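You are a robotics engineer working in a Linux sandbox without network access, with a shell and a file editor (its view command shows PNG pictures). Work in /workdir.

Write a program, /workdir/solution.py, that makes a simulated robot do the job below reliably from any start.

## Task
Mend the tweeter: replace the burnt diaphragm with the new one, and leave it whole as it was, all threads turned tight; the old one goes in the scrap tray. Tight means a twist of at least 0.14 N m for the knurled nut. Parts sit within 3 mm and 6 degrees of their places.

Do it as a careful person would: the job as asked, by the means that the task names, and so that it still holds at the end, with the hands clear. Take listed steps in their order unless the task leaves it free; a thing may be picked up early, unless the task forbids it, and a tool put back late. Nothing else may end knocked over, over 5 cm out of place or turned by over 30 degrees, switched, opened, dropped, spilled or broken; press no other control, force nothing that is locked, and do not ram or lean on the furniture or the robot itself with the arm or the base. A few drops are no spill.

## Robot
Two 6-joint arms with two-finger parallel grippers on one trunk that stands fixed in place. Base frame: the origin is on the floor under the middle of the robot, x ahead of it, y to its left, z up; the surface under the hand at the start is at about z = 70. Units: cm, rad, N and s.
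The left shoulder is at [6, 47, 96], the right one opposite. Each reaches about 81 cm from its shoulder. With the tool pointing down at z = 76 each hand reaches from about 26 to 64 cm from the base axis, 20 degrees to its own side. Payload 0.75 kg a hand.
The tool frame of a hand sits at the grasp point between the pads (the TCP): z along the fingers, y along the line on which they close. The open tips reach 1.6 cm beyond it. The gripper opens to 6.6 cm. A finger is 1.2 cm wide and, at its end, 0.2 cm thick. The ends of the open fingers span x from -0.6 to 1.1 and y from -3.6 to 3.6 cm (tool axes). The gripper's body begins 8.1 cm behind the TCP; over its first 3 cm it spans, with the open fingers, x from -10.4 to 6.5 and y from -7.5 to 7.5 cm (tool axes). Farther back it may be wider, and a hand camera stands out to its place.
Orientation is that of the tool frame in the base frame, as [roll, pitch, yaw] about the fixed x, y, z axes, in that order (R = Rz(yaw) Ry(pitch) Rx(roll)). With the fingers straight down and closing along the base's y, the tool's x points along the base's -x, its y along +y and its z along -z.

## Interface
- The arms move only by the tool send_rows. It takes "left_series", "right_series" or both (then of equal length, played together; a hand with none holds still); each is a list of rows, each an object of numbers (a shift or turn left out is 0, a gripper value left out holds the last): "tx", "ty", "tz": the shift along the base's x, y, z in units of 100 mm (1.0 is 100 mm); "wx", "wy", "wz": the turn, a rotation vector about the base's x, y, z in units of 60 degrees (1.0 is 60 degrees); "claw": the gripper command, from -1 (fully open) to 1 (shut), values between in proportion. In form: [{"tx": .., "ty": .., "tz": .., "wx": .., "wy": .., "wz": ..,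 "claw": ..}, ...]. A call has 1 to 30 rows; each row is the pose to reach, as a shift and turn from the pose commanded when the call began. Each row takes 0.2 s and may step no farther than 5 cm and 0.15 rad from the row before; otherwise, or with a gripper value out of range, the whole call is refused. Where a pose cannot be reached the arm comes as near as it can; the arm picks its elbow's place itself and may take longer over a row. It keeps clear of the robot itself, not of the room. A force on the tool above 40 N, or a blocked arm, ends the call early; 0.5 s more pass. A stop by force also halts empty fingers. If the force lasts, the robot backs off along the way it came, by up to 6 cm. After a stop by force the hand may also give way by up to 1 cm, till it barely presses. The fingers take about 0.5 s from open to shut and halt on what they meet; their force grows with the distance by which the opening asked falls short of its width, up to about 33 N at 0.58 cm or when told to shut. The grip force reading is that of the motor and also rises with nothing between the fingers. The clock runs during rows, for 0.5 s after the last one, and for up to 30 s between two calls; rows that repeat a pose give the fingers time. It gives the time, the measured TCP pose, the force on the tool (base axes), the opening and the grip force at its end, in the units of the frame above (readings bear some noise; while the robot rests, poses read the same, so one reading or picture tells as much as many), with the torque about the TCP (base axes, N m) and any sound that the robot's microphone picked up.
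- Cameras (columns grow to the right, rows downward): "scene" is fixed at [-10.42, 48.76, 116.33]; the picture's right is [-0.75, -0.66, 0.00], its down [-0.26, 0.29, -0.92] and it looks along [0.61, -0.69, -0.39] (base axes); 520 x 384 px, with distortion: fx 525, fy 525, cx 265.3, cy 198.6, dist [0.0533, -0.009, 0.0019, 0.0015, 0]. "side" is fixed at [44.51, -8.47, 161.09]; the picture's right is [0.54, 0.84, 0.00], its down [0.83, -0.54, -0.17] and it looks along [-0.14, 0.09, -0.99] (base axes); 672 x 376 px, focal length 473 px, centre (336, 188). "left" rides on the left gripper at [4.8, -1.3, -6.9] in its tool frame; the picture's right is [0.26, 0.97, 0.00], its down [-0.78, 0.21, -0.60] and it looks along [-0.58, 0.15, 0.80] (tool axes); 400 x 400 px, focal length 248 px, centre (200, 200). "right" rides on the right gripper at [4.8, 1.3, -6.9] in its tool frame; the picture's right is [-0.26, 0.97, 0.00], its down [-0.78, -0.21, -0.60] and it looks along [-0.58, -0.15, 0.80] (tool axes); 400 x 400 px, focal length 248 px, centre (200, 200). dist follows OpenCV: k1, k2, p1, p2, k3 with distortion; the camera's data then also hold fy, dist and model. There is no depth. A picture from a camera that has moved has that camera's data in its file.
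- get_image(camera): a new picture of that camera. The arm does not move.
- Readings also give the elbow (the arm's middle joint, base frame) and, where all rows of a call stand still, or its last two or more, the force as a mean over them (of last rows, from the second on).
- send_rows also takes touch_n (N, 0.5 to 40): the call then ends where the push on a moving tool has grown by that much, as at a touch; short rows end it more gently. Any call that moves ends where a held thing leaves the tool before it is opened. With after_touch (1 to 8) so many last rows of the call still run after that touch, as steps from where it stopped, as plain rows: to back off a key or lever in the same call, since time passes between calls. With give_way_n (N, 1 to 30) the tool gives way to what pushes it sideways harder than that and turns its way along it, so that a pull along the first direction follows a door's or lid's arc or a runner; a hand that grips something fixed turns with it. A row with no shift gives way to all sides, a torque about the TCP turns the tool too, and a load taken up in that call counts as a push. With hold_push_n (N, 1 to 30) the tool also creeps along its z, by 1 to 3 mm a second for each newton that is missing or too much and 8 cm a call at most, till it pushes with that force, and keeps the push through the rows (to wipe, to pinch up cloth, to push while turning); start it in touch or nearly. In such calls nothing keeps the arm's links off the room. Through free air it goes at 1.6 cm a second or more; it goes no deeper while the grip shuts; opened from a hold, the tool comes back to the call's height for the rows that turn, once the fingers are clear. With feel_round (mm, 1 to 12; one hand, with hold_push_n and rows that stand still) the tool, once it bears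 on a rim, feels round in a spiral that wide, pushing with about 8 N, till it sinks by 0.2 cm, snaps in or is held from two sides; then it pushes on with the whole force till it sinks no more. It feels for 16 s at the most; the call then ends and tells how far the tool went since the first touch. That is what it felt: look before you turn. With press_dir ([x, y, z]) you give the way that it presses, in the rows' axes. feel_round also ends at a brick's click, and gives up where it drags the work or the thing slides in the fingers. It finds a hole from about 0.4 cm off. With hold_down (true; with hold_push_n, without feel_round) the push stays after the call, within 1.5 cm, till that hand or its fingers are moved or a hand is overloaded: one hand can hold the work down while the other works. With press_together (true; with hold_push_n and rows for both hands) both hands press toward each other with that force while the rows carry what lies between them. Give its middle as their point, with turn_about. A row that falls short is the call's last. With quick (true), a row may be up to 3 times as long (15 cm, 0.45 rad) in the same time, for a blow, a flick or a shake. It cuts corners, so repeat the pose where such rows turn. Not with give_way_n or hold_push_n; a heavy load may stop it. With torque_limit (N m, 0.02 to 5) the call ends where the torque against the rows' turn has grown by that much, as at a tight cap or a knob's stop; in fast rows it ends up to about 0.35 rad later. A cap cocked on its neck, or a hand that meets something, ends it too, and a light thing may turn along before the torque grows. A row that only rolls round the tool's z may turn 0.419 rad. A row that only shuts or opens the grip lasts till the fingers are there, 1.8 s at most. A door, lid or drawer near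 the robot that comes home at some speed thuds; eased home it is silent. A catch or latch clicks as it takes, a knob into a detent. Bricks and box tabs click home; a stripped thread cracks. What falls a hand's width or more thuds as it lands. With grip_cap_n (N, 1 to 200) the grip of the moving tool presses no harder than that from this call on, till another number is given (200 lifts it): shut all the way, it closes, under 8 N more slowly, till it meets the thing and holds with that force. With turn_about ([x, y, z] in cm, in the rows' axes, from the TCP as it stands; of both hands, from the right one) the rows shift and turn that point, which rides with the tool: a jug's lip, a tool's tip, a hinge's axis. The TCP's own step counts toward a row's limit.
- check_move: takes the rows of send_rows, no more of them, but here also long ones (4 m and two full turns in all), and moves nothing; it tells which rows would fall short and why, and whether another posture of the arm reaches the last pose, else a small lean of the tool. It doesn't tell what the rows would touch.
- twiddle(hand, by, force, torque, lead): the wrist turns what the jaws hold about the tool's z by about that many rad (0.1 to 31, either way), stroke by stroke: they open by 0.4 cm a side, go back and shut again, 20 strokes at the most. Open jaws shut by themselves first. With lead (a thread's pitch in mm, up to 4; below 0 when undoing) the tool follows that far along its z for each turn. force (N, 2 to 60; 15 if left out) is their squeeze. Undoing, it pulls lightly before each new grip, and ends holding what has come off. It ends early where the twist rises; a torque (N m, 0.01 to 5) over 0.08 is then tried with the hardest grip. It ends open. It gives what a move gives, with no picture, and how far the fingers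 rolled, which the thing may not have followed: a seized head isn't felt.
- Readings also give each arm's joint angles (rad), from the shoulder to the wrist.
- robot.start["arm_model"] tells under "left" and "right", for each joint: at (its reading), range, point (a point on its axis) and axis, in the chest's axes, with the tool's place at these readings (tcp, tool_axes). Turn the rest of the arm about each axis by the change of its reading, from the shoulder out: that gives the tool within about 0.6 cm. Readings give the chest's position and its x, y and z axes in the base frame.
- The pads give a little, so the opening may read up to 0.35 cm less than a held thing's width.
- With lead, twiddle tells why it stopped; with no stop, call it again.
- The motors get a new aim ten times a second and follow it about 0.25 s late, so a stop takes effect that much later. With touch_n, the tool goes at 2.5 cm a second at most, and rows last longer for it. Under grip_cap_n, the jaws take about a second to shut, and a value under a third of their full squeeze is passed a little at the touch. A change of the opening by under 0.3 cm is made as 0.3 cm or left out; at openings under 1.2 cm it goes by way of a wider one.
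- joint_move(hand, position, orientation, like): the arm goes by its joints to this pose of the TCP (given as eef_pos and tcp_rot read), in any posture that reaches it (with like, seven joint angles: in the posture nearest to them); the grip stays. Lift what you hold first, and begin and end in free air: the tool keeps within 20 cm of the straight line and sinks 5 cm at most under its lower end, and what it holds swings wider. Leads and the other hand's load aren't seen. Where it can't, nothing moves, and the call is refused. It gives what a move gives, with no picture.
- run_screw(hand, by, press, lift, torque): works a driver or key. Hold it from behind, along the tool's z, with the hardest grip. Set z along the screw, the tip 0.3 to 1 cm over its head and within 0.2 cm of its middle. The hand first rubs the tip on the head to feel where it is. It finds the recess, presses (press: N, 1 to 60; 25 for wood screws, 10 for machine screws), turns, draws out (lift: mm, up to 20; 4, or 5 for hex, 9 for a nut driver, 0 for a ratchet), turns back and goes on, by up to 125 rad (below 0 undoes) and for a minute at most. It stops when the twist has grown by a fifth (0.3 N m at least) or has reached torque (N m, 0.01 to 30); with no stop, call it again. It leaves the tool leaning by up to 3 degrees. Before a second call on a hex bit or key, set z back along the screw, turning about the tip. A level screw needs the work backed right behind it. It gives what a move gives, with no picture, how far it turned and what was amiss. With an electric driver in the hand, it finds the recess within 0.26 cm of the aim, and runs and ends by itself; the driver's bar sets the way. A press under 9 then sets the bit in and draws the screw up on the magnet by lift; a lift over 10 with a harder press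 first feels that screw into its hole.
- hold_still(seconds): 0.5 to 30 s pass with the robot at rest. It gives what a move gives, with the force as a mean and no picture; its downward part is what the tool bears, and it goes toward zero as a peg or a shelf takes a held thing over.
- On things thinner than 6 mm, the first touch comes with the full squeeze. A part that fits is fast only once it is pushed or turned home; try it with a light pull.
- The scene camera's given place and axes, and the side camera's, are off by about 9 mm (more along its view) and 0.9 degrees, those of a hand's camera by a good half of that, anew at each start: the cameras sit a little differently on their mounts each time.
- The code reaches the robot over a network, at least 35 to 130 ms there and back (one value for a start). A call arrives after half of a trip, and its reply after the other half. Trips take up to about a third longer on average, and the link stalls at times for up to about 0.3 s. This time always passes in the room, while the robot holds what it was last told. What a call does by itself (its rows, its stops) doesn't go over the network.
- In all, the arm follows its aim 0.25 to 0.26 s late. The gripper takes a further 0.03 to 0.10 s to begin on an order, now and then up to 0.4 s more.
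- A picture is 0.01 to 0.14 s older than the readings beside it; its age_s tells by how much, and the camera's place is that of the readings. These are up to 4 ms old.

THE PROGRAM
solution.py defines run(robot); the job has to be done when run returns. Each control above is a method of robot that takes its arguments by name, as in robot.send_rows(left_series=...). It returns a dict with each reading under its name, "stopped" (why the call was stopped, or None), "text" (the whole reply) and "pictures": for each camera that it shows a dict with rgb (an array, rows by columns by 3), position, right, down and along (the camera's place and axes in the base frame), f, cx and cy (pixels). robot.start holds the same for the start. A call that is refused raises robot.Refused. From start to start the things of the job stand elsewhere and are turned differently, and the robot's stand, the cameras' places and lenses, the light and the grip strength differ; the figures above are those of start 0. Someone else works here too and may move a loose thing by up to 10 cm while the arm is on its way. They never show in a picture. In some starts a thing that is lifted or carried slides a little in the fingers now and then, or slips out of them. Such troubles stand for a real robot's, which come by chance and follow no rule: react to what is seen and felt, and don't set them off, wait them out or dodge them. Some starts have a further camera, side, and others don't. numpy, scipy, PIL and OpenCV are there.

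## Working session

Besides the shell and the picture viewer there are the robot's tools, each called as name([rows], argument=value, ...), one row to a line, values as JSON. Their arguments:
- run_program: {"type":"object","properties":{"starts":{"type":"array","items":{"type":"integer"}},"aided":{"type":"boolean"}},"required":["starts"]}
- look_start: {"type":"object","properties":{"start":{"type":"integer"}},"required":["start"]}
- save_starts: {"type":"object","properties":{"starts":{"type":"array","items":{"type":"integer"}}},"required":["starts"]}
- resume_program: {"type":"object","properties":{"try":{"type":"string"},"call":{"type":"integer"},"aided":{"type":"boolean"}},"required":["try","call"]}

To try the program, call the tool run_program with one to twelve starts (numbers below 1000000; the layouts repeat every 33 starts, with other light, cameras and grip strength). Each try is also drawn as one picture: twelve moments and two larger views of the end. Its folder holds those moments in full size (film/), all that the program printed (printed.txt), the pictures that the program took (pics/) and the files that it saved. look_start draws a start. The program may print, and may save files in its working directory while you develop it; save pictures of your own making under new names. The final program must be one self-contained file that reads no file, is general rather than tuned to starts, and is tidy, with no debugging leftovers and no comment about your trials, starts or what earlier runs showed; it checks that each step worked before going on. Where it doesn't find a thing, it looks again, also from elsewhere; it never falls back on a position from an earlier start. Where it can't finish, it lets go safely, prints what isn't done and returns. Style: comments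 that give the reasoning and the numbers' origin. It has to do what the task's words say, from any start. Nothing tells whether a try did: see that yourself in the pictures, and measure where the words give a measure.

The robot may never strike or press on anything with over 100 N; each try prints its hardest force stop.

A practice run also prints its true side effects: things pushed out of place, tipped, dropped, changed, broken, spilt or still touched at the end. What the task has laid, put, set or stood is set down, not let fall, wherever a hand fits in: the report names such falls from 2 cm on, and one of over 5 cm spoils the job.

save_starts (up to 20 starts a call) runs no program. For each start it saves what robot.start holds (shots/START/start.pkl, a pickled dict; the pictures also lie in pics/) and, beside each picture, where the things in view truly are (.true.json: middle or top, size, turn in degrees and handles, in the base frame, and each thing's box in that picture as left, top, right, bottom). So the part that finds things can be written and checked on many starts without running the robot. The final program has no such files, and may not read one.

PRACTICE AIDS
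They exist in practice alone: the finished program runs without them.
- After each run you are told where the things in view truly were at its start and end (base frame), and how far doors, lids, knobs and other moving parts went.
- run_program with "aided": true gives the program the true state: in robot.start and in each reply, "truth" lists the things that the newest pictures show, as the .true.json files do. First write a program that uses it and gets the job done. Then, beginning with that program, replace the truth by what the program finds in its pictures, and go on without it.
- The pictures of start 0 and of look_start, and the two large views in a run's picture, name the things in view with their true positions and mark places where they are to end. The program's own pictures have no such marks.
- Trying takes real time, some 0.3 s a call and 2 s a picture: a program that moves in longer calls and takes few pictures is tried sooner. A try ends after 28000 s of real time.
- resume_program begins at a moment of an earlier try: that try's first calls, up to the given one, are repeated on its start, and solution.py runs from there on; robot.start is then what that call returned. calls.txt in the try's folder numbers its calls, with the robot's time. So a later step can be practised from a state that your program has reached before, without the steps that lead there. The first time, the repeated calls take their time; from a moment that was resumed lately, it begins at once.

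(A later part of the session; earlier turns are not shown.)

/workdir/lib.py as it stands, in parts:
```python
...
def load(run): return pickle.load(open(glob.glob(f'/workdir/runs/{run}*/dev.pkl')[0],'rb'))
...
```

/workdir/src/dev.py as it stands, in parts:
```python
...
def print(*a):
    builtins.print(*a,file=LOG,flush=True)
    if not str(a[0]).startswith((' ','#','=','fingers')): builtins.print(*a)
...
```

run_program(starts=[1,3,5,6,10,11,12,7,8,13,14,15], aided=true)

```text
start 1: the program ran to its end; ended at 780 s after 535 calls; force stops 0; side effects: none; picture: runs/022_start1/film.png
truly, at the start (base frame, cm): new diaphragm middle [36.9, -12.8, 72.0], turned 68.0 degrees; black back cover middle [43.5, -2.0, 76.0], turned -90.0 degrees; knurled nut middle [43.5, 1.0, 77.5], turned -90.0 degrees; knurled nut middle [43.5, -5.0, 77.5], turned -90.0 degrees; burnt diaphragm middle [43.5, -2.0, 75.2], turned -90.0 degrees; scrap top [44.5, 13.0, 71.6], turned -90.0 degrees; scrap tray middle [44.5, 13.0, 72.6], turned -90.0 degrees; driver magnet middle [43.5, -2.0, 74.6], turned -90.0 degrees; small yellow t-shirt middle [41.2, -42.1, 72.6], its own corners (two of the hem, then the upper outer ends) [[43.0, -42.9, 70.1], [39.6, -37.1, 70.1], [37.4, -33.4, 70.5], [47.8, -49.4, 70.1]], the middle of its top edge [41.1, -30.6, 70.1], 24% lying open; tweeter leaflet middle [61.0, -2.0, 84.5], turned -90.0 degrees; service board middle [51.0, -2.0, 71.0], turned -90.0 degrees
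truly, at the end (base frame, cm): new diaphragm middle [43.6, -2.0, 75.2], turned -91.0 degrees; black back cover middle [43.6, -2.0, 76.0], turned -92.0 degrees; knurled nut middle [43.6, 1.0, 77.5], turned -166.0 degrees; knurled nut middle [43.5, -5.0, 77.5], turned -134.0 degrees; burnt diaphragm middle [44.8, 12.8, 72.4], turned 90.0 degrees; scrap top [44.6, 13.0, 71.6], turned -90.0 degrees; small yellow t-shirt middle [41.2, -42.1, 72.6], its own corners (two of the hem, then the upper outer ends) [[43.0, -42.9, 70.1], [39.6, -37.1, 70.1], [37.4, -33.4, 70.5], [47.8, -49.4, 70.1]], the middle of its top edge [41.1, -30.6, 70.1], 24% lying open; scrap tray middle [44.6, 13.0, 72.6], turned -90.0 degrees; driver magnet middle [43.5, -2.0, 74.6], turned -91.0 degrees; service board middle [51.0, -2.0, 71.0], turned -90.0 degrees
The tweeter is mended, its nuts are tight and the burnt diaphragm is in the scrap tray.
end 780.2 r0.28 l0.31 r0.31 l0.30

start 3: the program ran to its end; ended at 674 s after 414 calls; force stops 0; side effects: none; picture: runs/022_start3/film.png
truly, at the start (base frame, cm): new diaphragm middle [41.7, -1.8, 72.0], turned -152.0 degrees; black back cover middle [43.5, 8.0, 76.0], turned -90.0 degrees; knurled nut middle [43.5, 11.0, 77.5], turned -90.0 degrees; knurled nut middle [43.5, 5.0, 77.5], turned -90.0 degrees; burnt diaphragm middle [43.5, 8.0, 75.2], turned -90.0 degrees; scrap top [44.5, 23.0, 71.6], turned -90.0 degrees; driver magnet middle [43.5, 8.0, 74.6], turned -90.0 degrees; scrap tray middle [44.5, 23.0, 72.6], turned -90.0 degrees; tweeter leaflet middle [61.0, 8.0, 84.5], turned -90.0 degrees; service board middle [51.0, 8.0, 71.0], turned -90.0 degrees; small yellow t-shirt middle [41.2, -32.1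, 72.6], its own corners (two of the hem, then the upper outer ends) [[43.0, -32.9, 70.1], [39.6, -27.0, 70.1], [37.4, -23.4, 70.5], [47.8, -39.4, 70.1]], the middle of its top edge [41.1, -20.6, 70.1], 24% lying open
truly, at the end (base frame, cm): new diaphragm middle [43.5, 8.0, 75.2], turned 90.0 degrees; black back cover middle [43.6, 7.9, 76.0], turned -93.0 degrees; knurled nut middle [43.6, 10.9, 77.5], turned -144.0 degrees; knurled nut middle [43.5, 4.9, 77.5], turned 156.0 degrees; burnt diaphragm middle [44.6, 22.8, 72.4], turned -90.0 degrees; scrap top [44.6, 22.9, 71.6], turned -90.0 degrees; small yellow t-shirt middle [41.2, -32.1, 72.6], its own corners (two of the hem, then the upper outer ends) [[43.0, -32.9, 70.1], [39.6, -27.0, 70.1], [37.4, -23.4, 70.5], [47.8, -39.4, 70.1]], the middle of its top edge [41.1, -20.6, 70.1], 24% lying open; scrap tray middle [44.6, 22.9, 72.6], turned -90.0 degrees; driver magnet middle [43.6, 7.9, 74.6], turned -91.0 degrees; service board middle [51.1, 7.9, 71.0], turned -90.0 degrees; tweeter leaflet middle [61.0, 7.9, 84.5], turned -90.0 degrees
The tweeter is mended, its nuts are tight and the burnt diaphragm is in the scrap tray.
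end 673.5 r0.33 l0.32 r0.28 l0.37

start 5: the program ran to its end; ended at 689 s after 444 calls; force stops 0; side effects: none; picture: runs/022_start5/film.png
truly, at the start (base frame, cm): new diaphragm middle [39.2, -19.7, 72.0], turned -3.0 degrees; black back cover middle [38.5, -2.0, 76.0], turned -90.0 degrees; knurled nut middle [38.5, 1.0, 77.5], turned -90.0 degrees; knurled nut middle [38.5, -5.0, 77.5], turned -90.0 degrees; burnt diaphragm middle [38.5, -2.0, 75.2], turned -90.0 degrees; scrap top [39.5, 13.0, 71.6], turned -90.0 degrees; scrap tray middle [39.5, 13.0, 72.6], turned -90.0 degrees; driver magnet middle [38.5, -2.0, 74.6], turned -90.0 degrees; tweeter leaflet middle [56.0, -2.0, 84.5], turned -90.0 degrees; service board middle [46.0, -2.0, 71.0], turned -90.0 degrees; small yellow t-shirt middle [36.2, -42.1, 72.6], its own corners (two of the hem, then the upper outer ends) [[38.0, -42.9, 70.1], [34.6, -37.1, 70.1], [32.4, -33.4, 70.5], [42.8, -49.4, 70.1]], the middle of its top edge [36.1, -30.6, 70.1], 24% lying open
truly, at the end (base frame, cm): new diaphragm middle [38.6, -1.9, 75.2], turned -91.0 degrees; black back cover middle [38.6, -2.0, 76.0], turned -91.0 degrees; knurled nut middle [38.6, 1.0, 77.5], turned -150.0 degrees; knurled nut middle [38.5, -5.0, 77.5], turned 144.0 degrees; burnt diaphragm middle [39.8, 12.9, 72.4], turned 90.0 degrees; scrap top [39.5, 13.0, 71.6], turned -90.0 degrees; small yellow t-shirt middle [36.2, -42.1, 72.6], its own corners (two of the hem, then the upper outer ends) [[38.0, -42.9, 70.1], [34.6, -37.1, 70.1], [32.4, -33.4, 70.5], [42.8, -49.4, 70.1]], the middle of its top edge [36.1, -30.6, 70.1], 24% lying open; scrap tray middle [39.5, 13.0, 72.6], turned -90.0 degrees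; driver magnet middle [38.5, -2.0, 74.6], turned -91.0 degrees; paint brush middle [61.0, -38.0, 70.8], turned 5.0 degrees; tweeter leaflet middle [56.0, -2.0, 84.5], turned -90.0 degrees; service board middle [46.0, -2.0, 71.0], turned -90.0 degrees
The tweeter is mended, its nuts are tight and the burnt diaphragm is in the scrap tray.
end 688.8 r0.28 l0.30 r0.31 l0.30

start 6: the program ran to its end; ended at 1491 s after 887 calls; force stops 0; side effects: none; picture: runs/022_start6/film.png
truly, at the start (base frame, cm): new diaphragm middle [37.1, -4.1, 72.0], turned 41.0 degrees; black back cover middle [38.5, 8.0, 76.0], turned -90.0 degrees; knurled nut middle [38.5, 11.0, 77.5], turned -90.0 degrees; knurled nut middle [38.5, 5.0, 77.5], turned -90.0 degrees; burnt diaphragm middle [38.5, 8.0, 75.2], turned -90.0 degrees; scrap top [39.5, 23.0, 71.6], turned -90.0 degrees; scrap tray middle [39.5, 23.0, 72.6], turned -90.0 degrees; driver magnet middle [38.5, 8.0, 74.6], turned -90.0 degrees; tweeter leaflet middle [56.0, 8.0, 84.5], turned -90.0 degrees; service board middle [46.0, 8.0, 71.0], turned -90.0 degrees; small yellow t-shirt middle [36.2, -32.1, 72.6], its own corners (two of the hem, then the upper outer ends) [[38.0, -32.9, 70.1], [34.6, -27.1, 70.1], [32.4, -23.4, 70.5], [42.8, -39.4, 70.1]], the middle of its top edge [36.1, -20.6, 70.1], 24% lying open
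truly, at the end (base frame, cm): new diaphragm middle [38.5, 7.9, 75.2], turned -92.0 degrees; black back cover middle [38.5, 7.9, 76.0], turned -92.0 degrees; knurled nut middle [38.6, 10.9, 77.5], turned -160.0 degrees; knurled nut middle [38.5, 4.9, 77.5], turned -161.0 degrees; burnt diaphragm middle [39.8, 22.7, 72.4], turned -90.0 degrees; scrap top [39.7, 22.9, 71.6], turned -90.0 degrees; small yellow t-shirt middle [36.2, -32.1, 72.6], its own corners (two of the hem, then the upper outer ends) [[38.0, -32.9, 70.1], [34.6, -27.1, 70.1], [32.4, -23.4, 70.5], [42.8, -39.4, 70.1]], the middle of its top edge [36.1, -20.6, 70.1], 24% lying open; scrap tray middle [39.7, 22.9, 72.6], turned -90.0 degrees; driver magnet middle [38.5, 7.9, 74.6], turned -91.0 degrees; tweeter leaflet middle [56.0, 7.9, 84.5], turned -90.0 degrees; service board middle [46.0, 7.9, 71.0], turned -90.0 degrees; paint brush middle [61.0, -28.0, 70.8], turned 5.0 degrees
Looking again: the new diaphragm is not between the fingers.
Looking again: the new diaphragm is not between the fingers.
Looking again: the new diaphragm is not between the fingers.
Looking again: the new diaphragm is not between the fingers.
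Looking again: the new diaphragm is not between the fingers.
Looking again: the new diaphragm is not between the fingers.
Looking again: the new diaphragm is not between the fingers.
Looking again: the new diaphragm is not between the fingers.
Looking again: the new diaphragm is not between the fingers.
Looking again: the new diaphragm is not between the fingers.
Looking again: the new diaphragm is not between the fingers.
The tweeter is mended, its nuts are tight and the burnt diaphragm is in the scrap tray.
end 1490.6 r0.29 l0.30 r0.33 l0.29

start 10: the program ran to its end; ended at 297 s after 166 calls; force stops 0; side effects: none; picture: runs/022_start10/film.png
truly, at the start (base frame, cm): new diaphragm middle [32.5, -12.5, 72.0], turned -16.0 degrees; black back cover middle [33.5, -2.0, 76.0], turned -90.0 degrees; knurled nut middle [33.5, 1.0, 77.5], turned -90.0 degrees; knurled nut middle [33.5, -5.0, 77.5], turned -90.0 degrees; burnt diaphragm middle [33.5, -2.0, 75.2], turned -90.0 degrees; scrap top [34.5, 13.0, 71.6], turned -90.0 degrees; scrap tray middle [34.5, 13.0, 72.6], turned -90.0 degrees; tweeter leaflet middle [51.0, -2.0, 84.5], turned -90.0 degrees; driver magnet middle [33.5, -2.0, 74.6], turned -90.0 degrees; service board middle [41.0, -2.0, 71.0], turned -90.0 degrees; small yellow t-shirt middle [31.2, -42.1, 72.6], its own corners (two of the hem, then the upper outer ends) [[33.0, -42.9, 70.1], [29.6, -37.1, 70.1], [27.4, -33.4, 70.5], [37.8, -49.4, 70.1]], the middle of its top edge [31.1, -30.6, 70.1], 24% lying open
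truly, at the end (base frame, cm): new diaphragm middle [32.5, -12.5, 72.0], turned -16.0 degrees; black back cover middle [26.4, -18.6, 71.9], turned -90.0 degrees; knurled nut middle [37.1, -18.4, 71.9], turned -100.0 degrees; knurled nut middle [31.3, -18.5, 71.9], turned -165.0 degrees; burnt diaphragm middle [35.0, 12.1, 72.4], turned -90.0 degrees; scrap top [34.6, 13.0, 71.6], turned -90.0 degrees; small yellow t-shirt middle [31.2, -42.1, 72.6], its own corners (two of the hem, then the upper outer ends) [[33.0, -42.9, 70.1], [29.6, -37.1, 70.1], [27.4, -33.4, 70.5], [37.8, -49.4, 70.1]], the middle of its top edge [31.1, -30.6, 70.1], 24% lying open; scrap tray middle [34.6, 13.0, 72.6], turned -90.0 degrees; driver magnet middle [33.5, -2.0, 74.6], turned -90.0 degrees; paint brush middle [56.0, -38.0, 70.8], turned 5.0 degrees; tweeter leaflet middle [51.0, -2.0, 84.5], turned -90.0 degrees; service board middle [41.0, -2.0, 71.0], turned -90.0 degrees
Looking again: the scrap tray is not under the hand.
Stopped: no hand can bring the burnt diaphragm aside. Not done: scrap the burnt diaphragm, fit the new diaphragm, fit the cover, run down the right nut, run down the left nut, tighten the nuts, check the scrap tray.
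While letting go: no hand can bring the burnt diaphragm aside.
end 296.6

start 11: the program ran to its end; ended at 693 s after 424 calls; force stops 0; side effects: none; picture: runs/022_start11/film.png
truly, at the start (base frame, cm): new diaphragm middle [37.8, -17.5, 72.0], turned 151.0 degrees; black back cover middle [38.5, 3.0, 76.0], turned -90.0 degrees; knurled nut middle [38.5, 6.0, 77.5], turned -90.0 degrees; knurled nut middle [38.5, 0.0, 77.5], turned -90.0 degrees; burnt diaphragm middle [38.5, 3.0, 75.2], turned -90.0 degrees; scrap top [35.5, 15.2, 71.6], turned 171.0 degrees; driver magnet middle [38.5, 3.0, 74.6], turned -90.0 degrees; scrap tray middle [35.5, 15.2, 72.6], turned 171.0 degrees; tweeter leaflet middle [56.0, 3.0, 84.5], turned -90.0 degrees; small yellow t-shirt middle [36.2, -37.1, 72.6], its own corners (two of the hem, then the upper outer ends) [[38.0, -37.9, 70.1], [34.6, -32.1, 70.1], [32.4, -28.4, 70.5], [42.8, -44.4, 70.1]], the middle of its top edge [36.1, -25.6, 70.1], 24% lying open; service board middle [46.0, 3.0, 71.0], turned -90.0 degrees; paint brush middle [61.0, -33.0, 70.8], turned 5.0 degrees
truly, at the end (base frame, cm): new diaphragm middle [38.6, 3.0, 75.2], turned -91.0 degrees; black back cover middle [38.6, 3.0, 76.0], turned -91.0 degrees; knurled nut middle [38.6, 6.0, 77.5], turned -161.0 degrees; knurled nut middle [38.5, 0.0, 77.5], turned -152.0 degrees; burnt diaphragm middle [35.7, 14.8, 72.4], turned -9.0 degrees; scrap top [35.6, 15.2, 71.6], turned 172.0 degrees; small yellow t-shirt middle [36.2, -37.1, 72.6], its own corners (two of the hem, then the upper outer ends) [[38.0, -37.9, 70.1], [34.6, -32.1, 70.1], [32.4, -28.4, 70.5], [42.8, -44.4, 70.1]], the middle of its top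 edge [36.1, -25.6, 70.1], 24% lying open; scrap tray middle [35.6, 15.2, 72.6], turned 172.0 degrees; driver magnet middle [38.5, 3.0, 74.6], turned -91.0 degrees; tweeter leaflet middle [56.0, 3.0, 84.5], turned -90.0 degrees; service board middle [46.0, 3.0, 71.0], turned -90.0 degrees; paint brush middle [61.0, -33.0, 70.8], turned 5.0 degrees
The tweeter is mended, its nuts are tight and the burnt diaphragm is in the scrap tray.
end 693.1 r0.29 l0.29 r0.29 l0.29

start 12: the program ran to its end; ended at 809 s after 579 calls; force stops 0; side effects: none; picture: runs/022_start12/film.png
truly, at the start (base frame, cm): new diaphragm middle [41.0, -12.6, 72.0], turned -47.0 degrees; black back cover middle [43.5, -2.0, 76.0], turned -90.0 degrees; knurled nut middle [43.5, 1.0, 77.5], turned -90.0 degrees; knurled nut middle [43.5, -5.0, 77.5], turned -90.0 degrees; burnt diaphragm middle [43.5, -2.0, 75.2], turned -90.0 degrees; scrap top [44.5, 13.0, 71.6], turned -90.0 degrees; scrap tray middle [44.5, 13.0, 72.6], turned -90.0 degrees; driver magnet middle [43.5, -2.0, 74.6], turned -90.0 degrees; small yellow t-shirt middle [41.2, -42.1, 72.6], its own corners (two of the hem, then the upper outer ends) [[43.0, -42.9, 70.1], [39.6, -37.0, 70.1], [37.4, -33.4, 70.5], [47.8, -49.4, 70.1]], the middle of its top edge [41.1, -30.6, 70.1], 24% lying open; tweeter leaflet middle [61.0, -2.0, 84.5], turned -90.0 degrees; service board middle [51.0, -2.0, 71.0], turned -90.0 degrees
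truly, at the end (base frame, cm): new diaphragm middle [43.4, -2.0, 75.2], turned 90.0 degrees; black back cover middle [43.5, -2.0, 76.0], turned -90.0 degrees; knurled nut middle [35.6, 11.1, 71.9], turned -105.0 degrees; knurled nut middle [43.5, -4.9, 77.5], turned -156.0 degrees; burnt diaphragm middle [44.5, 12.7, 72.4], turned 89.0 degrees; scrap top [44.3, 13.0, 71.6], turned -90.0 degrees; small yellow t-shirt middle [41.2, -42.1, 72.6], its own corners (two of the hem, then the upper outer ends) [[43.0, -42.9, 70.1], [39.6, -37.0, 70.1], [37.4, -33.4, 70.5], [47.8, -49.4, 70.1]], the middle of its top edge [41.1, -30.6, 70.1], 24% lying open; scrap tray middle [44.3, 13.0, 72.6], turned -90.0 degrees; driver magnet middle [43.5, -1.9, 74.6], turned -90.0 degrees; service board middle [51.0, -2.0, 71.0], turned -90.0 degrees
Looking again: the cover has slipped out of the fingers.
Stopped: the left nut doesn't go onto the studs. Not done: run down the left nut, tighten the nuts, check the scrap tray.
end 808.6

start 7: the program ran to its end; ended at 673 s after 455 calls; force stops 0; side effects: none; picture: runs/022_start7/film.png
truly, at the start (base frame, cm): new diaphragm middle [29.9, -11.5, 72.0], turned -20.0 degrees; black back cover middle [33.5, -2.0, 76.0], turned -90.0 degrees; knurled nut middle [33.5, 1.0, 77.5], turned -90.0 degrees; knurled nut middle [33.5, -5.0, 77.5], turned -90.0 degrees; burnt diaphragm middle [33.5, -2.0, 75.2], turned -90.0 degrees; scrap top [34.5, 13.0, 71.6], turned -90.0 degrees; scrap tray middle [34.5, 13.0, 72.6], turned -90.0 degrees; tweeter leaflet middle [51.0, -2.0, 84.5], turned -90.0 degrees; driver magnet middle [33.5, -2.0, 74.6], turned -90.0 degrees; service board middle [41.0, -2.0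, 71.0], turned -90.0 degrees; small yellow t-shirt middle [31.2, -42.1, 72.6], its own corners (two of the hem, then the upper outer ends) [[33.0, -42.9, 70.1], [29.6, -37.1, 70.1], [27.4, -33.4, 70.5], [37.8, -49.4, 70.1]], the middle of its top edge [31.1, -30.6, 70.1], 24% lying open; paint brush middle [56.0, -38.0, 70.8], turned 5.0 degrees; sponge middle [69.4, -22.9, 71.6]
truly, at the end (base frame, cm): new diaphragm middle [33.6, -1.9, 75.2], turned 89.0 degrees; black back cover middle [33.5, -1.9, 76.0], turned -91.0 degrees; knurled nut middle [33.6, 1.0, 77.5], turned -169.0 degrees; knurled nut middle [33.5, -5.0, 77.5], turned -26.0 degrees; burnt diaphragm middle [34.4, 12.9, 72.4], turned -90.0 degrees; scrap top [34.2, 13.0, 71.6], turned -90.0 degrees; small yellow t-shirt middle [31.2, -42.1, 72.6], its own corners (two of the hem, then the upper outer ends) [[33.0, -42.9, 70.1], [29.6, -37.1, 70.1], [27.4, -33.4, 70.5], [37.8, -49.4, 70.1]], the middle of its top edge [31.1, -30.6, 70.1], 24% lying open; scrap tray middle [34.2, 13.0, 72.6], turned -90.0 degrees; driver magnet middle [33.5, -2.0, 74.6], turned -91.0 degrees; paint brush middle [56.0, -38.0, 70.8], turned 5.0 degrees; tweeter leaflet middle [51.0, -2.0, 84.5], turned -90.0 degrees; service board middle [41.0, -2.0, 71.0], turned -90.0 degrees
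Looking again: the cover is not where it was.
The tweeter is mended, its nuts are tight and the burnt diaphragm is in the scrap tray.
end 673.5 r0.23 r0.24 l0.26 r0.31 l0.28

start 8: the program ran to its end; ended at 960 s after 584 calls; force stops 0; side effects: hd nut0 is still touched; picture: runs/022_start8/film.png
truly, at the start (base frame, cm): new diaphragm middle [40.2, -20.5, 72.0], turned -112.0 degrees; black back cover middle [43.5, -2.0, 76.0], turned -90.0 degrees; knurled nut middle [43.5, 1.0, 77.5], turned -90.0 degrees; knurled nut middle [43.5, -5.0, 77.5], turned -90.0 degrees; burnt diaphragm middle [43.5, -2.0, 75.2], turned -90.0 degrees; scrap top [44.5, 13.0, 71.6], turned -90.0 degrees; scrap tray middle [44.5, 13.0, 72.6], turned -90.0 degrees; driver magnet middle [43.5, -2.0, 74.6], turned -90.0 degrees; service board middle [51.0, -2.0, 71.0], turned -90.0 degrees; tweeter leaflet middle [61.0, -2.0, 84.5], turned -90.0 degrees; small yellow t-shirt middle [41.2, -42.1, 72.6], its own corners (two of the hem, then the upper outer ends) [[43.0, -42.9, 70.1], [39.6, -37.1, 70.1], [37.4, -33.4, 70.5], [47.8, -49.4, 70.1]], the middle of its top edge [41.1, -30.6, 70.1], 24% lying open
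truly, at the end (base frame, cm): new diaphragm middle [43.4, -1.9, 75.2], turned 90.0 degrees; black back cover middle [43.4, -1.9, 76.0], turned -90.0 degrees; knurled nut middle [29.0, 30.7, 95.5], turned -64.0 degrees; knurled nut middle [43.5, -5.0, 77.5], turned -125.0 degrees; burnt diaphragm middle [44.6, 12.9, 72.4], turned 0.0 degrees; scrap top [44.5, 13.8, 71.6], turned -91.0 degrees; small yellow t-shirt middle [41.2, -42.1, 72.6], its own corners (two of the hem, then the upper outer ends) [[43.0, -42.9, 70.1], [39.6, -37.1, 70.1], [37.4, -33.4, 70.5], [47.8, -49.4, 70.1]], the middle of its top edge [41.1, -30.6, 70.1], 24% lying open; scrap tray middle [44.5, 13.8, 72.6], turned -91.0 degrees; driver magnet middle [43.4, -2.0, 74.6], turned -90.0 degrees; service board middle [51.0, -2.0, 71.0], turned -90.0 degrees
Looking again: the left nut is not between the fingers.
Stopped: the left nut doesn't run down. Not done: run down the left nut, tighten the nuts, check the scrap tray.
end 960.1

start 13: the program ran to its end; ended at 663 s after 412 calls; force stops 0; side effects: none; picture: runs/022_start13/film.png
truly, at the start (base frame, cm): new diaphragm middle [37.8, -21.6, 72.0], turned 17.0 degrees; black back cover middle [38.5, -2.0, 76.0], turned -90.0 degrees; knurled nut middle [38.5, 1.0, 77.5], turned -90.0 degrees; knurled nut middle [38.5, -5.0, 77.5], turned -90.0 degrees; burnt diaphragm middle [38.5, -2.0, 75.2], turned -90.0 degrees; scrap top [39.5, 13.0, 71.6], turned -90.0 degrees; scrap tray middle [39.5, 13.0, 72.6], turned -90.0 degrees; driver magnet middle [38.5, -2.0, 74.6], turned -90.0 degrees; tweeter leaflet middle [56.0, -2.0, 84.5], turned -90.0 degrees; small yellow t-shirt middle [36.2, -42.1,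 72.6], its own corners (two of the hem, then the upper outer ends) [[38.0, -42.9, 70.1], [34.6, -37.1, 70.1], [32.4, -33.4, 70.5], [42.8, -49.4, 70.1]], the middle of its top edge [36.1, -30.6, 70.1], 24% lying open; service board middle [46.0, -2.0, 71.0], turned -90.0 degrees; paint brush middle [61.0, -38.0, 70.8], turned 5.0 degrees
truly, at the end (base frame, cm): new diaphragm middle [38.5, -1.9, 75.2], turned -91.0 degrees; black back cover middle [38.5, -2.0, 76.0], turned -91.0 degrees; knurled nut middle [38.6, 1.0, 77.5], turned -162.0 degrees; knurled nut middle [38.5, -5.0, 77.5], turned -150.0 degrees; burnt diaphragm middle [39.8, 12.7, 72.4], turned 90.0 degrees; scrap top [39.5, 13.0, 71.6], turned -90.0 degrees; small yellow t-shirt middle [36.2, -42.1, 72.6], its own corners (two of the hem, then the upper outer ends) [[38.0, -42.9, 70.1], [34.6, -37.1, 70.1], [32.4, -33.4, 70.5], [42.8, -49.4, 70.1]], the middle of its top edge [36.1, -30.6, 70.1], 24% lying open; scrap tray middle [39.5, 13.0, 72.6], turned -90.0 degrees; driver magnet middle [38.5, -2.0, 74.6], turned -91.0 degrees; service board middle [46.0, -2.0, 71.0], turned -90.0 degrees; tweeter leaflet middle [56.0, -2.0, 84.5], turned -90.0 degrees; paint brush middle [61.0, -38.0, 70.8], turned 5.0 degrees
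The tweeter is mended, its nuts are tight and the burnt diaphragm is in the scrap tray.
end 662.9 r0.31 l0.30 r0.32 l0.32

start 14: the program ran to its end; ended at 674 s after 408 calls; force stops 0; side effects: none; picture: runs/022_start14/film.png
truly, at the start (base frame, cm): new diaphragm middle [43.7, -19.2, 72.0], turned 16.0 degrees; black back cover middle [43.5, -2.0, 76.0], turned -90.0 degrees; knurled nut middle [43.5, 1.0, 77.5], turned -90.0 degrees; knurled nut middle [43.5, -5.0, 77.5], turned -90.0 degrees; burnt diaphragm middle [43.5, -2.0, 75.2], turned -90.0 degrees; scrap top [44.5, 13.0, 71.6], turned -90.0 degrees; scrap tray middle [44.5, 13.0, 72.6], turned -90.0 degrees; driver magnet middle [43.5, -2.0, 74.6], turned -90.0 degrees; tweeter leaflet middle [61.0, -2.0, 84.5], turned -90.0 degrees; service board middle [51.0, -2.0, 71.0], turned -90.0 degrees; small yellow t-shirt middle [41.2, -42.1, 72.6], its own corners (two of the hem, then the upper outer ends) [[43.0, -42.9, 70.1], [39.6, -37.0, 70.1], [37.4, -33.4, 70.5], [47.8, -49.4, 70.1]], the middle of its top edge [41.1, -30.6, 70.1], 24% lying open
truly, at the end (base frame, cm): new diaphragm middle [43.5, -2.0, 75.2], turned 89.0 degrees; black back cover middle [43.5, -2.0, 76.0], turned -91.0 degrees; knurled nut middle [43.6, 1.0, 77.5], turned -162.0 degrees; knurled nut middle [43.5, -5.0, 77.5], turned -141.0 degrees; burnt diaphragm middle [44.7, 12.8, 72.4], turned 90.0 degrees; scrap top [44.5, 13.0, 71.6], turned -90.0 degrees; small yellow t-shirt middle [41.2, -42.1, 72.6], its own corners (two of the hem, then the upper outer ends) [[43.0, -42.9, 70.1], [39.6, -37.0, 70.1], [37.4, -33.4, 70.5], [47.8, -49.4, 70.1]], the middle of its top edge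 [41.1, -30.6, 70.1], 24% lying open; scrap tray middle [44.5, 13.0, 72.6], turned -90.0 degrees; driver magnet middle [43.5, -2.0, 74.6], turned -91.0 degrees; service board middle [51.0, -2.0, 71.0], turned -90.0 degrees
The tweeter is mended, its nuts are tight and the burnt diaphragm is in the scrap tray.
end 674.0 r0.35 l0.29 r0.31 l0.29

start 15: the program ran to its end; ended at 647 s after 421 calls; force stops 0; side effects: none; picture: runs/022_start15/film.png
truly, at the start (base frame, cm): new diaphragm middle [33.9, -8.9, 72.0], turned -56.0 degrees; black back cover middle [38.5, 3.0, 76.0], turned -90.0 degrees; knurled nut middle [38.5, 6.0, 77.5], turned -90.0 degrees; knurled nut middle [38.5, 0.0, 77.5], turned -90.0 degrees; burnt diaphragm middle [38.5, 3.0, 75.2], turned -90.0 degrees; scrap top [39.5, 18.0, 71.6], turned -90.0 degrees; tweeter leaflet middle [56.0, 3.0, 84.5], turned -90.0 degrees; driver magnet middle [38.5, 3.0, 74.6], turned -90.0 degrees; scrap tray middle [39.5, 18.0, 72.6], turned -90.0 degrees; service board middle [46.0, 3.0, 71.0], turned -90.0 degrees; small yellow t-shirt middle [36.2, -37.1, 72.6], its own corners (two of the hem, then the upper outer ends) [[38.0, -37.9, 70.1], [34.6, -32.1, 70.1], [32.4, -28.4, 70.5], [42.8, -44.4, 70.1]], the middle of its top edge [36.1, -25.6, 70.1], 24% lying open; paint brush middle [61.0, -33.0, 70.8], turned 5.0 degrees
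truly, at the end (base frame, cm): new diaphragm middle [38.6, 2.9, 75.2], turned -91.0 degrees; black back cover middle [38.5, 3.0, 76.0], turned -92.0 degrees; knurled nut middle [38.6, 6.0, 77.5], turned -162.0 degrees; knurled nut middle [38.5, 0.0, 77.5], turned -148.0 degrees; burnt diaphragm middle [39.4, 17.8, 72.4], turned -90.0 degrees; scrap top [39.3, 18.0, 71.6], turned -90.0 degrees; small yellow t-shirt middle [36.2, -37.1, 72.6], its own corners (two of the hem, then the upper outer ends) [[38.0, -37.9, 70.1], [34.6, -32.1, 70.1], [32.4, -28.4, 70.5], [42.8, -44.4, 70.1]], the middle of its top edge [36.1, -25.6, 70.1], 24% lying open; scrap tray middle [39.3, 18.0, 72.6], turned -90.0 degrees; driver magnet middle [38.5, 3.0, 74.6], turned -91.0 degrees; tweeter leaflet middle [56.0, 3.0, 84.5], turned -90.0 degrees; service board middle [46.0, 3.0, 71.0], turned -90.0 degrees; paint brush middle [61.0, -33.0, 70.8], turned 5.0 degrees
The tweeter is mended, its nuts are tight and the burnt diaphragm is in the scrap tray.
end 647.2 r0.30 l0.28 r0.29 l0.30
```

```bash
cd /workdir && grep -n "checkpoint\|Looking\|Stopped" runs/022_start10/log.txt | cut -c1-120; sed -n '/checkpoint 4/,$p' runs/022_start10/log.txt | cut -c1-220 | head -50
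```

```text
1:=== checkpoint 0 at call 0 t=None
19:=== checkpoint 1 at call 31 t=41.8
61:=== checkpoint 2 at call 77 t=137.8
98:=== checkpoint 3 at call 116 t=220.1
113:=== checkpoint 4 at call 132 t=243.6
133:Looking again: the scrap tray is not under the hand.
134:Stopped: no hand can bring the burnt diaphragm aside. Not done: scrap the burnt diaphragm, fit the new diaphragm, fi
=== checkpoint 4 at call 132 t=243.6
 #132 t=243.6 PLAN burnt diaphragm in the tray: left grasp yaw -90 lean 0 -> [ 0.97 14.94  0.49] y-0.1 t0.0 in the tray
   #135 t=251.1 pic 29 l magnet 1.00/36 innov mm [-0.7 -1.7 -0.2] deg [ 0.   0.  -0.1]
   #135 t=251.1 pic 29 scrap tray (aside) 1.00/81 [ 1.06 14.95 -0.11] y-0.0 t0.3 d[ 0.1   0.01 -0.19]  true [ 1. 15. -0.] y-0 t0
   #137 t=254.5 pic 30 l magnet 1.00/71 innov mm [1.  0.3 0.4] deg [-0.1 -0.1 -0. ]
   #138 t=255.8 settle True calls 1 miss mm [ 0.7  0.6 -2.8] deg [ 0.7 -0.7 -0.4]
   #141 t=259.9 settle True calls 2 miss mm [-0.5 -1.4  0.9] deg [-0.2 -0.   0.1]
   #142 t=259.9 pic 31 l magnet 0.98/49 innov mm [-0.2  0.3  0.2] deg [-0.2  0.1  0. ]
   #143 t=261.1 settle True calls 1 miss mm [0.2 0.4 0.7] deg [ 0.6 -0.4 -0. ]
   #144 t=262.9 shut tool [ 0.04 -0.41  5.27] w4.67 g33.5 F[-2.1, 3.0, -0.2] M[-0.13, -0.05, 0.01] lag[ -1 -29   1   2  -7   0]
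   #145 t=266.1 push to [ 0.04 -0.41  9.77] tool [ 0.07 -0.43  9.96] w4.67 g32.7 F[2.1, -4.7, -3.3] M[-0.16, -0.1, -0.03] lag[ -1 -50 -12   3   6  -1]
   #146 t=266.1 pic 32 l magnet 1.00/45 innov mm [-0.   0.4  0.1] deg [-0.1  0.  -0.1]
   #146 t=266.1 pic 32 burnt diaphragm (in the hand) 0.86/71 [ 0.06 -0.03  8.19] y-0.2 t0.6 d[ 0.   -0.04  0.28]  true [0.   0.   8.15] y-0 t0
 #146 t=266.1 PLAN burnt diaphragm in the tray: left grasp yaw -90 lean 0 -> [ 1.06 14.95  0.29] y-0.0 t0.0 in the tray
   #148 t=269.2 pic 33 scrap tray (aside) 1.00/23 [ 1.16 14.96 -0.03] y0.0 t0.0 d[0.1  0.01 0.08]  true [ 1. 15. -0.] y-0 t0
   #150 t=270.9 pic 34 burnt diaphragm (in the hand) 0.42/72 0.61/71 NOT SEEN at [ 0.99 14.91  3.65] y-0.0 t0.1  true [ 0.9  14.9   2.95] y-0 t0
   #151 t=272.3 push to [ 1.07 14.57  4.43] tool [ 1.09 14.44  4.47] w4.67 g32.7 F[-2.6, 1.9, 2.6] M[0.15, 0.09, 0.01] lag[ -5  -3 -11   5  -1  -5]
   #152 t=273.6 push to [ 1.07 14.57  3.47] tool [ 1.12 14.43  3.49] w4.67 g33.1 F[1.1, -0.2, 1.4] M[0.17, 0.11, -0.01] lag[-3 -2 -6  2  2  0]
   #153 t=274.8 push to [ 1.07 14.57  2.58] tool [ 1.09 14.47  2.88] w4.67 g32.9 F[-3.6, 4.1, 8.9] M[0.31, 0.01, 0.04] lag[-2  5 -8  1 -5  1]
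   #154 t=276.4 push to [ 1.07 14.57  1.83] tool [ 1.34 14.14  2.85] w4.67 g33.0 F[-4.3, 5.0, 16.8] M[0.38, 0.46, -0.02] lag[ -2  20 -12   0  -5   3]
Looking again: the scrap tray is not under the hand.
Stopped: no hand can bring the burnt diaphragm aside. Not done: scrap the burnt diaphragm, fit the new diaphragm, fit the cover, run down the right nut, run down the left nut, tighten the nuts, check the scrap tray.
While letting go: no hand can bring the burnt diaphragm aside.
   #157 t=283.3 push to [ 1.24 14.18  7.85] tool [ 1.26 14.27  7.84] w4.67 g33.1 F[-2.8, 3.8, 2.1] M[0.16, 0.11, 0.03] lag[  1  -1 -15  -2  -3   7]
   #158 t=284.5 push to [ 1.24 14.18  6.84] tool [ 1.41 14.07  6.83] w4.67 g33.4 F[0.5, -1.2, 3.1] M[0.11, 0.18, 0.01] lag[ 2 -2 -7  1  6  3]
   #159 t=285.8 push to [ 1.24 14.18  5.83] tool [ 1.37 14.13  5.8 ] w4.67 g32.9 F[-0.6, 0.3, 1.6] M[0.1, 0.17, 0.0] lag[ 1 -3 -7  2  2  2]
   #160 t=287.0 push to [ 1.24 14.18  4.8 ] tool [ 1.4  14.08  4.86] w4.67 g33.0 F[0.5, 0.1, 1.8] M[0.13, 0.17, 0.04] lag[ 1 -1 -7  2  4  0]
   #161 t=288.2 push to [ 1.24 14.18  3.85] tool [ 1.3  14.19  3.77] w4.67 g33.3 F[-3.2, 4.3, 2.2] M[0.16, 0.12, 0.03] lag[  0  -5 -11   2  -4   0]
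   #162 t=289.5 push to [ 1.24 14.18  2.77] tool [ 1.31 14.11  2.91] w4.67 g33.2 F[-1.6, 1.9, 6.2] M[0.09, 0.06, 0.02] lag[ 0  0 -6 -1 -4  0]
   #163 t=290.7 push to [ 1.24 14.18  1.78] tool [ 1.59 13.78  2.84] w4.67 g33.0 F[-5.7, 7.2, 19.1] M[0.16, 0.31, 0.0] lag[  1  20 -11  -3  -7   2]
end 296.6
```

```bash
cd /workdir && sed -n '/checkpoint 5/,$p' runs/022_start6/log.txt | cut -c1-220 | head -40; grep TWIST runs/022_start7/log.txt
```

```text
=== checkpoint 5 at call 150 t=264.3
 #150 t=264.3 PLAN new diaphragm on the studs: left grasp yaw -139 lean 0 -> [0.  0.  3.2] y-0.0 t0.0 on the studs
   #153 t=275.4 pic 37 new diaphragm (aside) 0.99/84 [ -1.41 -12.18   0.06] y-49.0 t0.2 d[-0.07 -0.05  0.1 ]  true [ -1.5  -12.    -0.05] y131 t0
   #154 t=276.5 settle True calls 1 miss mm [-0.2  0.   0.9] deg [-0.   0.  -0.2]
   #171 t=303.8 settle False calls 16 miss mm [ -5.7   9.7 -30.1] deg [ 2.3  1.5 -0.1]
   #172 t=303.8 pic 38 new diaphragm (aside) 1.00/77 [ -1.42 -12.15   0.08] y-49.0 t0.1 d[-0.01  0.03  0.03]  true [ -1.5  -12.    -0.05] y131 t0
   #188 t=330.1 settle False calls 16 miss mm [ -3.1   6.2 -20.4] deg [ 1.6  1.  -0.1]
   #189 t=331.3 shut tool [ -1.36 -12.94   4.04] w0.0 g23.8 F[-2.3, 3.4, 0.2] M[-0.08, -0.06, 0.0] lag[  1 -33   4  -1  -6   1]
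Looking again: the new diaphragm is not between the fingers.
   #195 t=344.7 pic 39 r magnet 0.95/62 innov mm [-0.3  0.4  0.3] deg [-0.   0.   0.1]
   #195 t=344.7 pic 39 new diaphragm (aside) 1.00/84 [ -1.39 -12.12   0.08] y-49.0 t0.1 d[ 0.11 -0.12  0.08]  true [ -1.5  -12.    -0.05] y131 t0
 #195 t=344.7 PLAN new diaphragm on the studs: left grasp yaw -139 lean 0 -> [0.  0.  3.2] y-0.0 t0.0 on the studs
   #199 t=358.4 pic 40 new diaphragm (aside) 1.00/84 [ -1.43 -12.14   0.06] y-49.0 t0.2 d[-0.04 -0.03 -0.02]  true [ -1.5  -12.    -0.05] y131 t0
   #201 t=360.7 settle True calls 2 miss mm [-0.4  1.  -0.9] deg [ 0.2 -0.1 -0.1]
   #218 t=388.4 settle False calls 16 miss mm [ -5.5   8.  -21.4] deg [ 2.   1.4 -0.2]
   #219 t=388.4 pic 41 new diaphragm (aside) 1.00/78 [ -1.39 -12.14   0.06] y-48.9 t0.2 d[ 0.04  0.   -0.  ]  true [ -1.5  -12.    -0.05] y131 t0
   #235 t=414.0 settle False calls 16 miss mm [ -4.1   7.6 -20.9] deg [ 1.9  1.2 -0. ]
   #236 t=415.2 shut tool [ -1.16 -13.28   4.82] w0.0 g26.0 F[-5.9, 11.3, 1.4] M[-0.14, -0.15, 0.0] lag[  0 -33  16  -1 -17   0]
Looking again: the new diaphragm is not between the fingers.
   #242 t=428.5 pic 42 r magnet 0.98/60 innov mm [ 0.1 -0.2  0.2] deg [-0.  -0.   0.1]
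   #242 t=428.5 pic 42 new diaphragm (aside) 1.00/84 [ -1.38 -12.12   0.09] y-48.9 t0.1 d[ 0.12 -0.12  0.09]  true [ -1.5  -12.    -0.05] y131 t0
 #242 t=428.5 PLAN new diaphragm on the studs: left grasp yaw -139 lean 0 -> [0.  0.  3.2] y-0.0 t0.0 on the studs
   #246 t=441.9 pic 43 new diaphragm (aside) 1.00/84 [ -1.42 -12.14   0.06] y-49.0 t0.2 d[-0.04 -0.02 -0.03]  true [ -1.5  -12.    -0.05] y131 t0
   #247 t=443.1 settle True calls 1 miss mm [0.1 0.2 1.2] deg [-0.1  0.3  0.2]
   #264 t=470.7 settle False calls 16 miss mm [ -3.7   7.1 -21.8] deg [ 1.7  1.  -0.1]
   #265 t=470.7 pic 44 new diaphragm (aside) 0.99/80 [ -1.41 -12.17   0.09] y-49.0 t0.3 d[ 0.01 -0.03  0.03]  true [ -1.5  -12.    -0.05] y131 t0
   #281 t=497.7 settle False calls 16 miss mm [ -4.3   7.4 -21.5] deg [ 1.9  1.2 -0. ]
   #282 t=499.1 shut tool [ -1.25 -13.06   4.08] w0.0 g25.9 F[3.4, -6.9, -1.9] M[0.1, 0.08, -0.01] lag[  0 -33 -14  -1   7   2]
Looking again: the new diaphragm is not between the fingers.
   #288 t=512.1 pic 45 r magnet 1.00/61 innov mm [0.4 0.1 0.1] deg [-0.  0. -0.]
   #288 t=512.1 pic 45 new diaphragm (aside) 1.00/84 [ -1.37 -12.12   0.08] y-48.8 t0.1 d[ 0.13 -0.12  0.08]  true [ -1.5  -12.    -0.05] y131 t0
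 #288 t=512.1 PLAN new diaphragm on the studs: left grasp yaw -139 lean 0 -> [0.  0.  3.2] y-0.0 t0.0 on the studs
   #292 t=525.8 pic 46 new diaphragm (aside) 1.00/84 [ -1.42 -12.15   0.06] y-49.0 t0.2 d[-0.05 -0.03 -0.02]  true [ -1.5  -12.    -0.05] y131 t0
   #294 t=528.0 settle True calls 2 miss mm [ 0.1 -0.1  0.6] deg [-0.1  0.1 -0. ]
   #311 t=554.5 settle False calls 16 miss mm [ -4.2   5.9 -21. ] deg [ 1.6  1.  -0. ]
   #312 t=554.5 pic 47 new diaphragm (aside) 0.99/81 [ -1.42 -12.14   0.08] y-49.0 t0.2 d[0.   0.01 0.01]  true [ -1.5  -12.    -0.05] y131 t0
   #328 t=579.9 settle False calls 16 miss mm [ -4.7   6.8 -21.5] deg [ 1.8  1.1 -0. ]
   #329 t=581.1 shut tool [ -1.2  -12.97   4.14] w0.0 g26.0 F[0.9, -0.5, -1.1] M[-0.06, -0.04, 0.02] lag[ -1 -32  -4   0  -1   0]
Looking again: the new diaphragm is not between the fingers.
   #335 t=594.6 pic 48 r magnet 0.92/65 innov mm [-0.1 -0.  -0. ] deg [-0.  0.  0.]
 TWIST right nut right 0.17/113 0.24/111 0.20/108 0.24/105 0.19/102 0.19/100 0.16/98 0.22/96 0.12/95 0.19/93 0.20/90 0.17/86 0.22/83 0.26/80 -> 0.23
 TWIST right nut right 0.18/78 0.24/76 0.21/75 0.15/74 0.09/74 0.23/74 0.19/72 0.19/72 0.18/71 0.18/70 0.20/70 0.22/69 0.26/68 0.24/66 -> 0.24
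 TWIST left nut left 0.02/-38 0.04/-42 0.05/-46 0.09/-50 0.10/-54 0.10/-57 0.15/-60 0.17/-62 0.17/-65 0.25/-67 0.26/-70 0.27/-71 0.19/-72 0.19/-73 -> 0.26
 TWIST right nut right 0.17/65 0.20/65 0.30/65 0.25/65 0.22/65 0.21/65 0.29/65 0.43/65 -> 0.31
 TWIST left nut right 0.18/-73 0.15/-74 0.16/-74 0.27/-75 0.29/-75 0.13/-76 0.24/-76 0.23/-77 0.33/-77 0.28/-78 -> 0.28
```

```bash
cd /workdir && sed -n '/checkpoint 7/,/checkpoint 8/p' runs/022_start7/log.txt | grep "roll\|STOP\|right nut" | sed -E 's/F\[[^]]*\]//' | cut -c1-170 | tail -22; python3 - <<'P'
import pickle,numpy as np
np.set_printoptions(precision=3,suppress=True,linewidth=200)
d=pickle.load(open('runs/022_start6/dev.pkl','rb'))
for c in d['calls']:
    if 154<=c['call']<=160: print(c['call'],c['q'],c['aim']-c['q'],c['tool'][:3,3])
print(d['checkpoints'][0]['start']['arm_model']['left']['range'])
P
grep -n "PLAN new" runs/022_start6/log.txt | tail -4
```

```text
   #260 t=392.5 roll -2.848 tool [ 0.03 -2.97  8.05] w2.05 g33.4  M[-0.25, 0.07, -0.06] lag[ -1 -25  -3   0  -3  -2] nut [ 0. -3.  6.] y-30 t0
   #262 t=397.0 roll 2.840 tool [ 0.01 -2.96  7.88] w2.05 g32.7  M[-0.27, 0.19, -0.01] lag[-1 -4 -6  0 -8 10] nut [ 0. -3.  6.] y3 t0
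   #264 t=401.9 roll -2.841 tool [ 0.11 -2.86  7.93] w3.33 g0.0  M[-0.12, 0.09, -0.03] lag[  0 -26  -3   1   1  -9] nut [ 0. -3.  6.] y3 t0
   #265 t=402.9 roll -2.850 tool [ 0.12 -2.86  7.93] w2.05 g32.7  M[0.01, -0.07, -0.03] lag[  1 -26  -3  -2   1   0] nut [ 0. -3.  6.] y3 t0
   #266 t=406.4 roll 2.836 tool [-0.04 -2.91  7.91] w2.05 g32.9  M[0.1, -0.11, 0.02] lag[ -2 -25  -5   0  -3  14] nut [ 0.  -3.   5.9] y39 t0
   #267 t=410.4 roll -2.833 tool [ 0.12 -2.94  7.96] w3.36 g0.1  M[-0.02, 0.1, 0.0] lag[  0 -25  -4   3  -1 -17] nut [ 0.  -3.   5.9] y39 t0
   #268 t=411.3 roll -2.843 tool [ 0.1  -2.92  7.96] w2.08 g33.0  M[0.22, -0.15, 0.02] lag[  0 -25  -4   2  -1  -7] nut [ 0.  -3.   5.9] y39 t0
   #269 t=415.3 roll 2.831 tool [-0.07 -2.87  7.89] w2.05 g32.6  M[-0.07, -0.1, 0.06] lag[ -3 -25  -6   1   0  19] nut [ 0.  -3.   5.8] y73 t0
   #270 t=419.1 roll -2.839 tool [ 0.04 -2.86  7.93] w3.36 g0.1  M[-0.24, 0.08, 0.0] lag[ -1 -25  -4  -1   1 -11] nut [ 0.  -3.   5.8] y69 t0
   #271 t=420.0 roll -2.848 tool [ 0.11 -2.89  7.93] w2.05 g33.1  M[0.36, -0.07, -0.05] lag[  0 -25  -4   2   1  -2] nut [ 0.  -3.   5.8] y70 t0
   #272 t=424.4 roll 2.833 tool [ 0.01 -2.84  7.9 ] w2.05 g32.8  M[-0.22, 0.0, 0.05] lag[ -2 -24  -7   1   5  17] nut [ 0.  -3.   5.8] y105 t0
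   #273 t=428.1 roll -2.838 tool [ 0.03 -2.93  8.  ] w3.36 g0.1  M[0.02, 0.04, -0.02] lag[ -1 -25  -3   0  -7 -12] nut [ 0.  -3.   5.7] y105 t0
   #274 t=429.1 roll -2.850 tool [ 0.07 -2.96  8.  ] w2.05 g33.7  M[-0.29, 0.09, -0.02] lag[  0 -25  -2   1  -7   0] nut [ 0.  -3.   5.7] y106 t0
   #275 t=434.6 roll 2.843 tool [-0.   -2.95  7.94] w2.05 g33.0  M[-0.27, 0.18, 0.02] lag[ -1 -24  -6   1  -2   7] nut [ 0.  -3.   5.7] y139 t0
   #276 t=438.2 roll -2.834 tool [ 0.04 -2.86  7.99] w3.36 g0.1  M[0.15, -0.05, -0.03] lag[ -1 -24  -5   1   0 -16] nut [ 0.  -3.   5.7] y139 t0
   #277 t=439.2 roll -2.853 tool [ 0.08 -2.89  8.  ] w2.05 g33.2  M[-0.06, -0.2, -0.01] lag[  0 -23  -5   0   0   3] nut [ 0.05 -3.    5.7 ] y141 t0
   #278 t=446.5 roll 2.839 tool [-0.01 -2.89  7.95] w2.05 g32.3  M[-0.19, 0.01, 0.05] lag[ -3 -24  -6   3   0  11] nut [-0.1 -3.   5.6] y175 t0
   #279 t=450.3 roll -2.834 tool [ 0.06 -2.91  7.98] w3.36 g0.1  M[-0.15, 0.15, -0.01] lag[ -1 -24  -5   2  -2 -16] nut [ 0.  -3.   5.6] y174 t0
   #280 t=451.2 roll -2.852 tool [ 0.13 -2.91  7.98] w2.08 g33.0  M[-0.14, -0.13, 0.01] lag[  1 -24  -4   1  -1   2] nut [ 0.  -3.   5.6] y175 t0
   #281 t=454.2 STOPPED stopped in row 8 (right hand): the torque grew by the amount asked; the commanded pose is now the measured one
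   #282 t=455.0 roll -1.439 tool [ 0.31 -3.32  7.93] w1.98 g33.4  M[0.09, -0.05, -0.02] lag[  0 -26  -5   0  -4   4] nut [ 0.05 -3.    5.6 ] y103 t0
   #285 t=457.1 pic 65 right nut (on the studs) 0.92/52 [-0.06 -2.92  5.52] y0.0 t0.1 d[-0.06  0.08 -0.11]  true [ 0.05 -3.    5.6 ] y103 t0
154 [ 1.046  1.224  0.528 -0.015  1.354 -1.385] [ 0.003 -0.059  0.008 -0.001 -0.009  0.001] [ -1.613 -12.382   4.269]
155 [ 1.046  1.224  0.532 -0.014  1.309 -1.386] [ 0.001 -0.034 -0.006 -0.002 -0.002 -0.001] [ -1.251 -13.062   4.12 ]
156 [ 1.046  1.223  0.536 -0.014  1.314 -1.385] [ 0.001 -0.032 -0.016 -0.002  0.006  0.   ] [ -1.353 -12.926   4.089]
157 [ 1.046  1.222  0.511 -0.014  1.326 -1.385] [ 0.001 -0.031  0.004 -0.002 -0.01  -0.002] [ -1.135 -13.289   4.917]
158 [ 1.046  1.227  0.539 -0.015  1.309 -1.386] [ 0.001 -0.011 -0.006 -0.001  0.001 -0.003] [ -1.379 -12.873   3.777]
159 [ 1.046  1.222  0.511 -0.017  1.335 -1.385] [ 0.001 -0.056  0.009  0.001 -0.013 -0.004] [ -1.179 -13.106   4.912]
160 [ 1.047  1.225  0.534 -0.015  1.316 -1.391] [ 0.001 -0.009 -0.004 -0.001 -0.005  0.001] [ -1.376 -12.905   4.038]
[[-3.05433, 3.05433], [-1.81514, 1.22173], [0.0, 0.0], [0.03491, 3.10669], [-3.05433, 3.05433], [-1.8326, 2.19911], [-3.05433, 3.05433]]
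216: #563 t=1001.9 PLAN new diaphragm on the studs: left grasp yaw -139 lean 0 -> [0.  0.  3.2] y-0.0 t0.0 on the studs
225: #608 t=1081.8 PLAN new diaphragm on the studs: left grasp yaw -139 lean 0 -> [0.  0.  3.2] y-0.0 t0.0 on the studs
235: #654 t=1163.8 PLAN new diaphragm on the studs: left grasp yaw 41 lean 0 -> [0.  0.  3.2] y180.0 t0.0 on the studs
243: #664 t=1177.4 PLAN new diaphragm on the studs: left grasp yaw 41 lean 0 -> [0.  0.  3.2] y180.0 t0.0 on the studs
```

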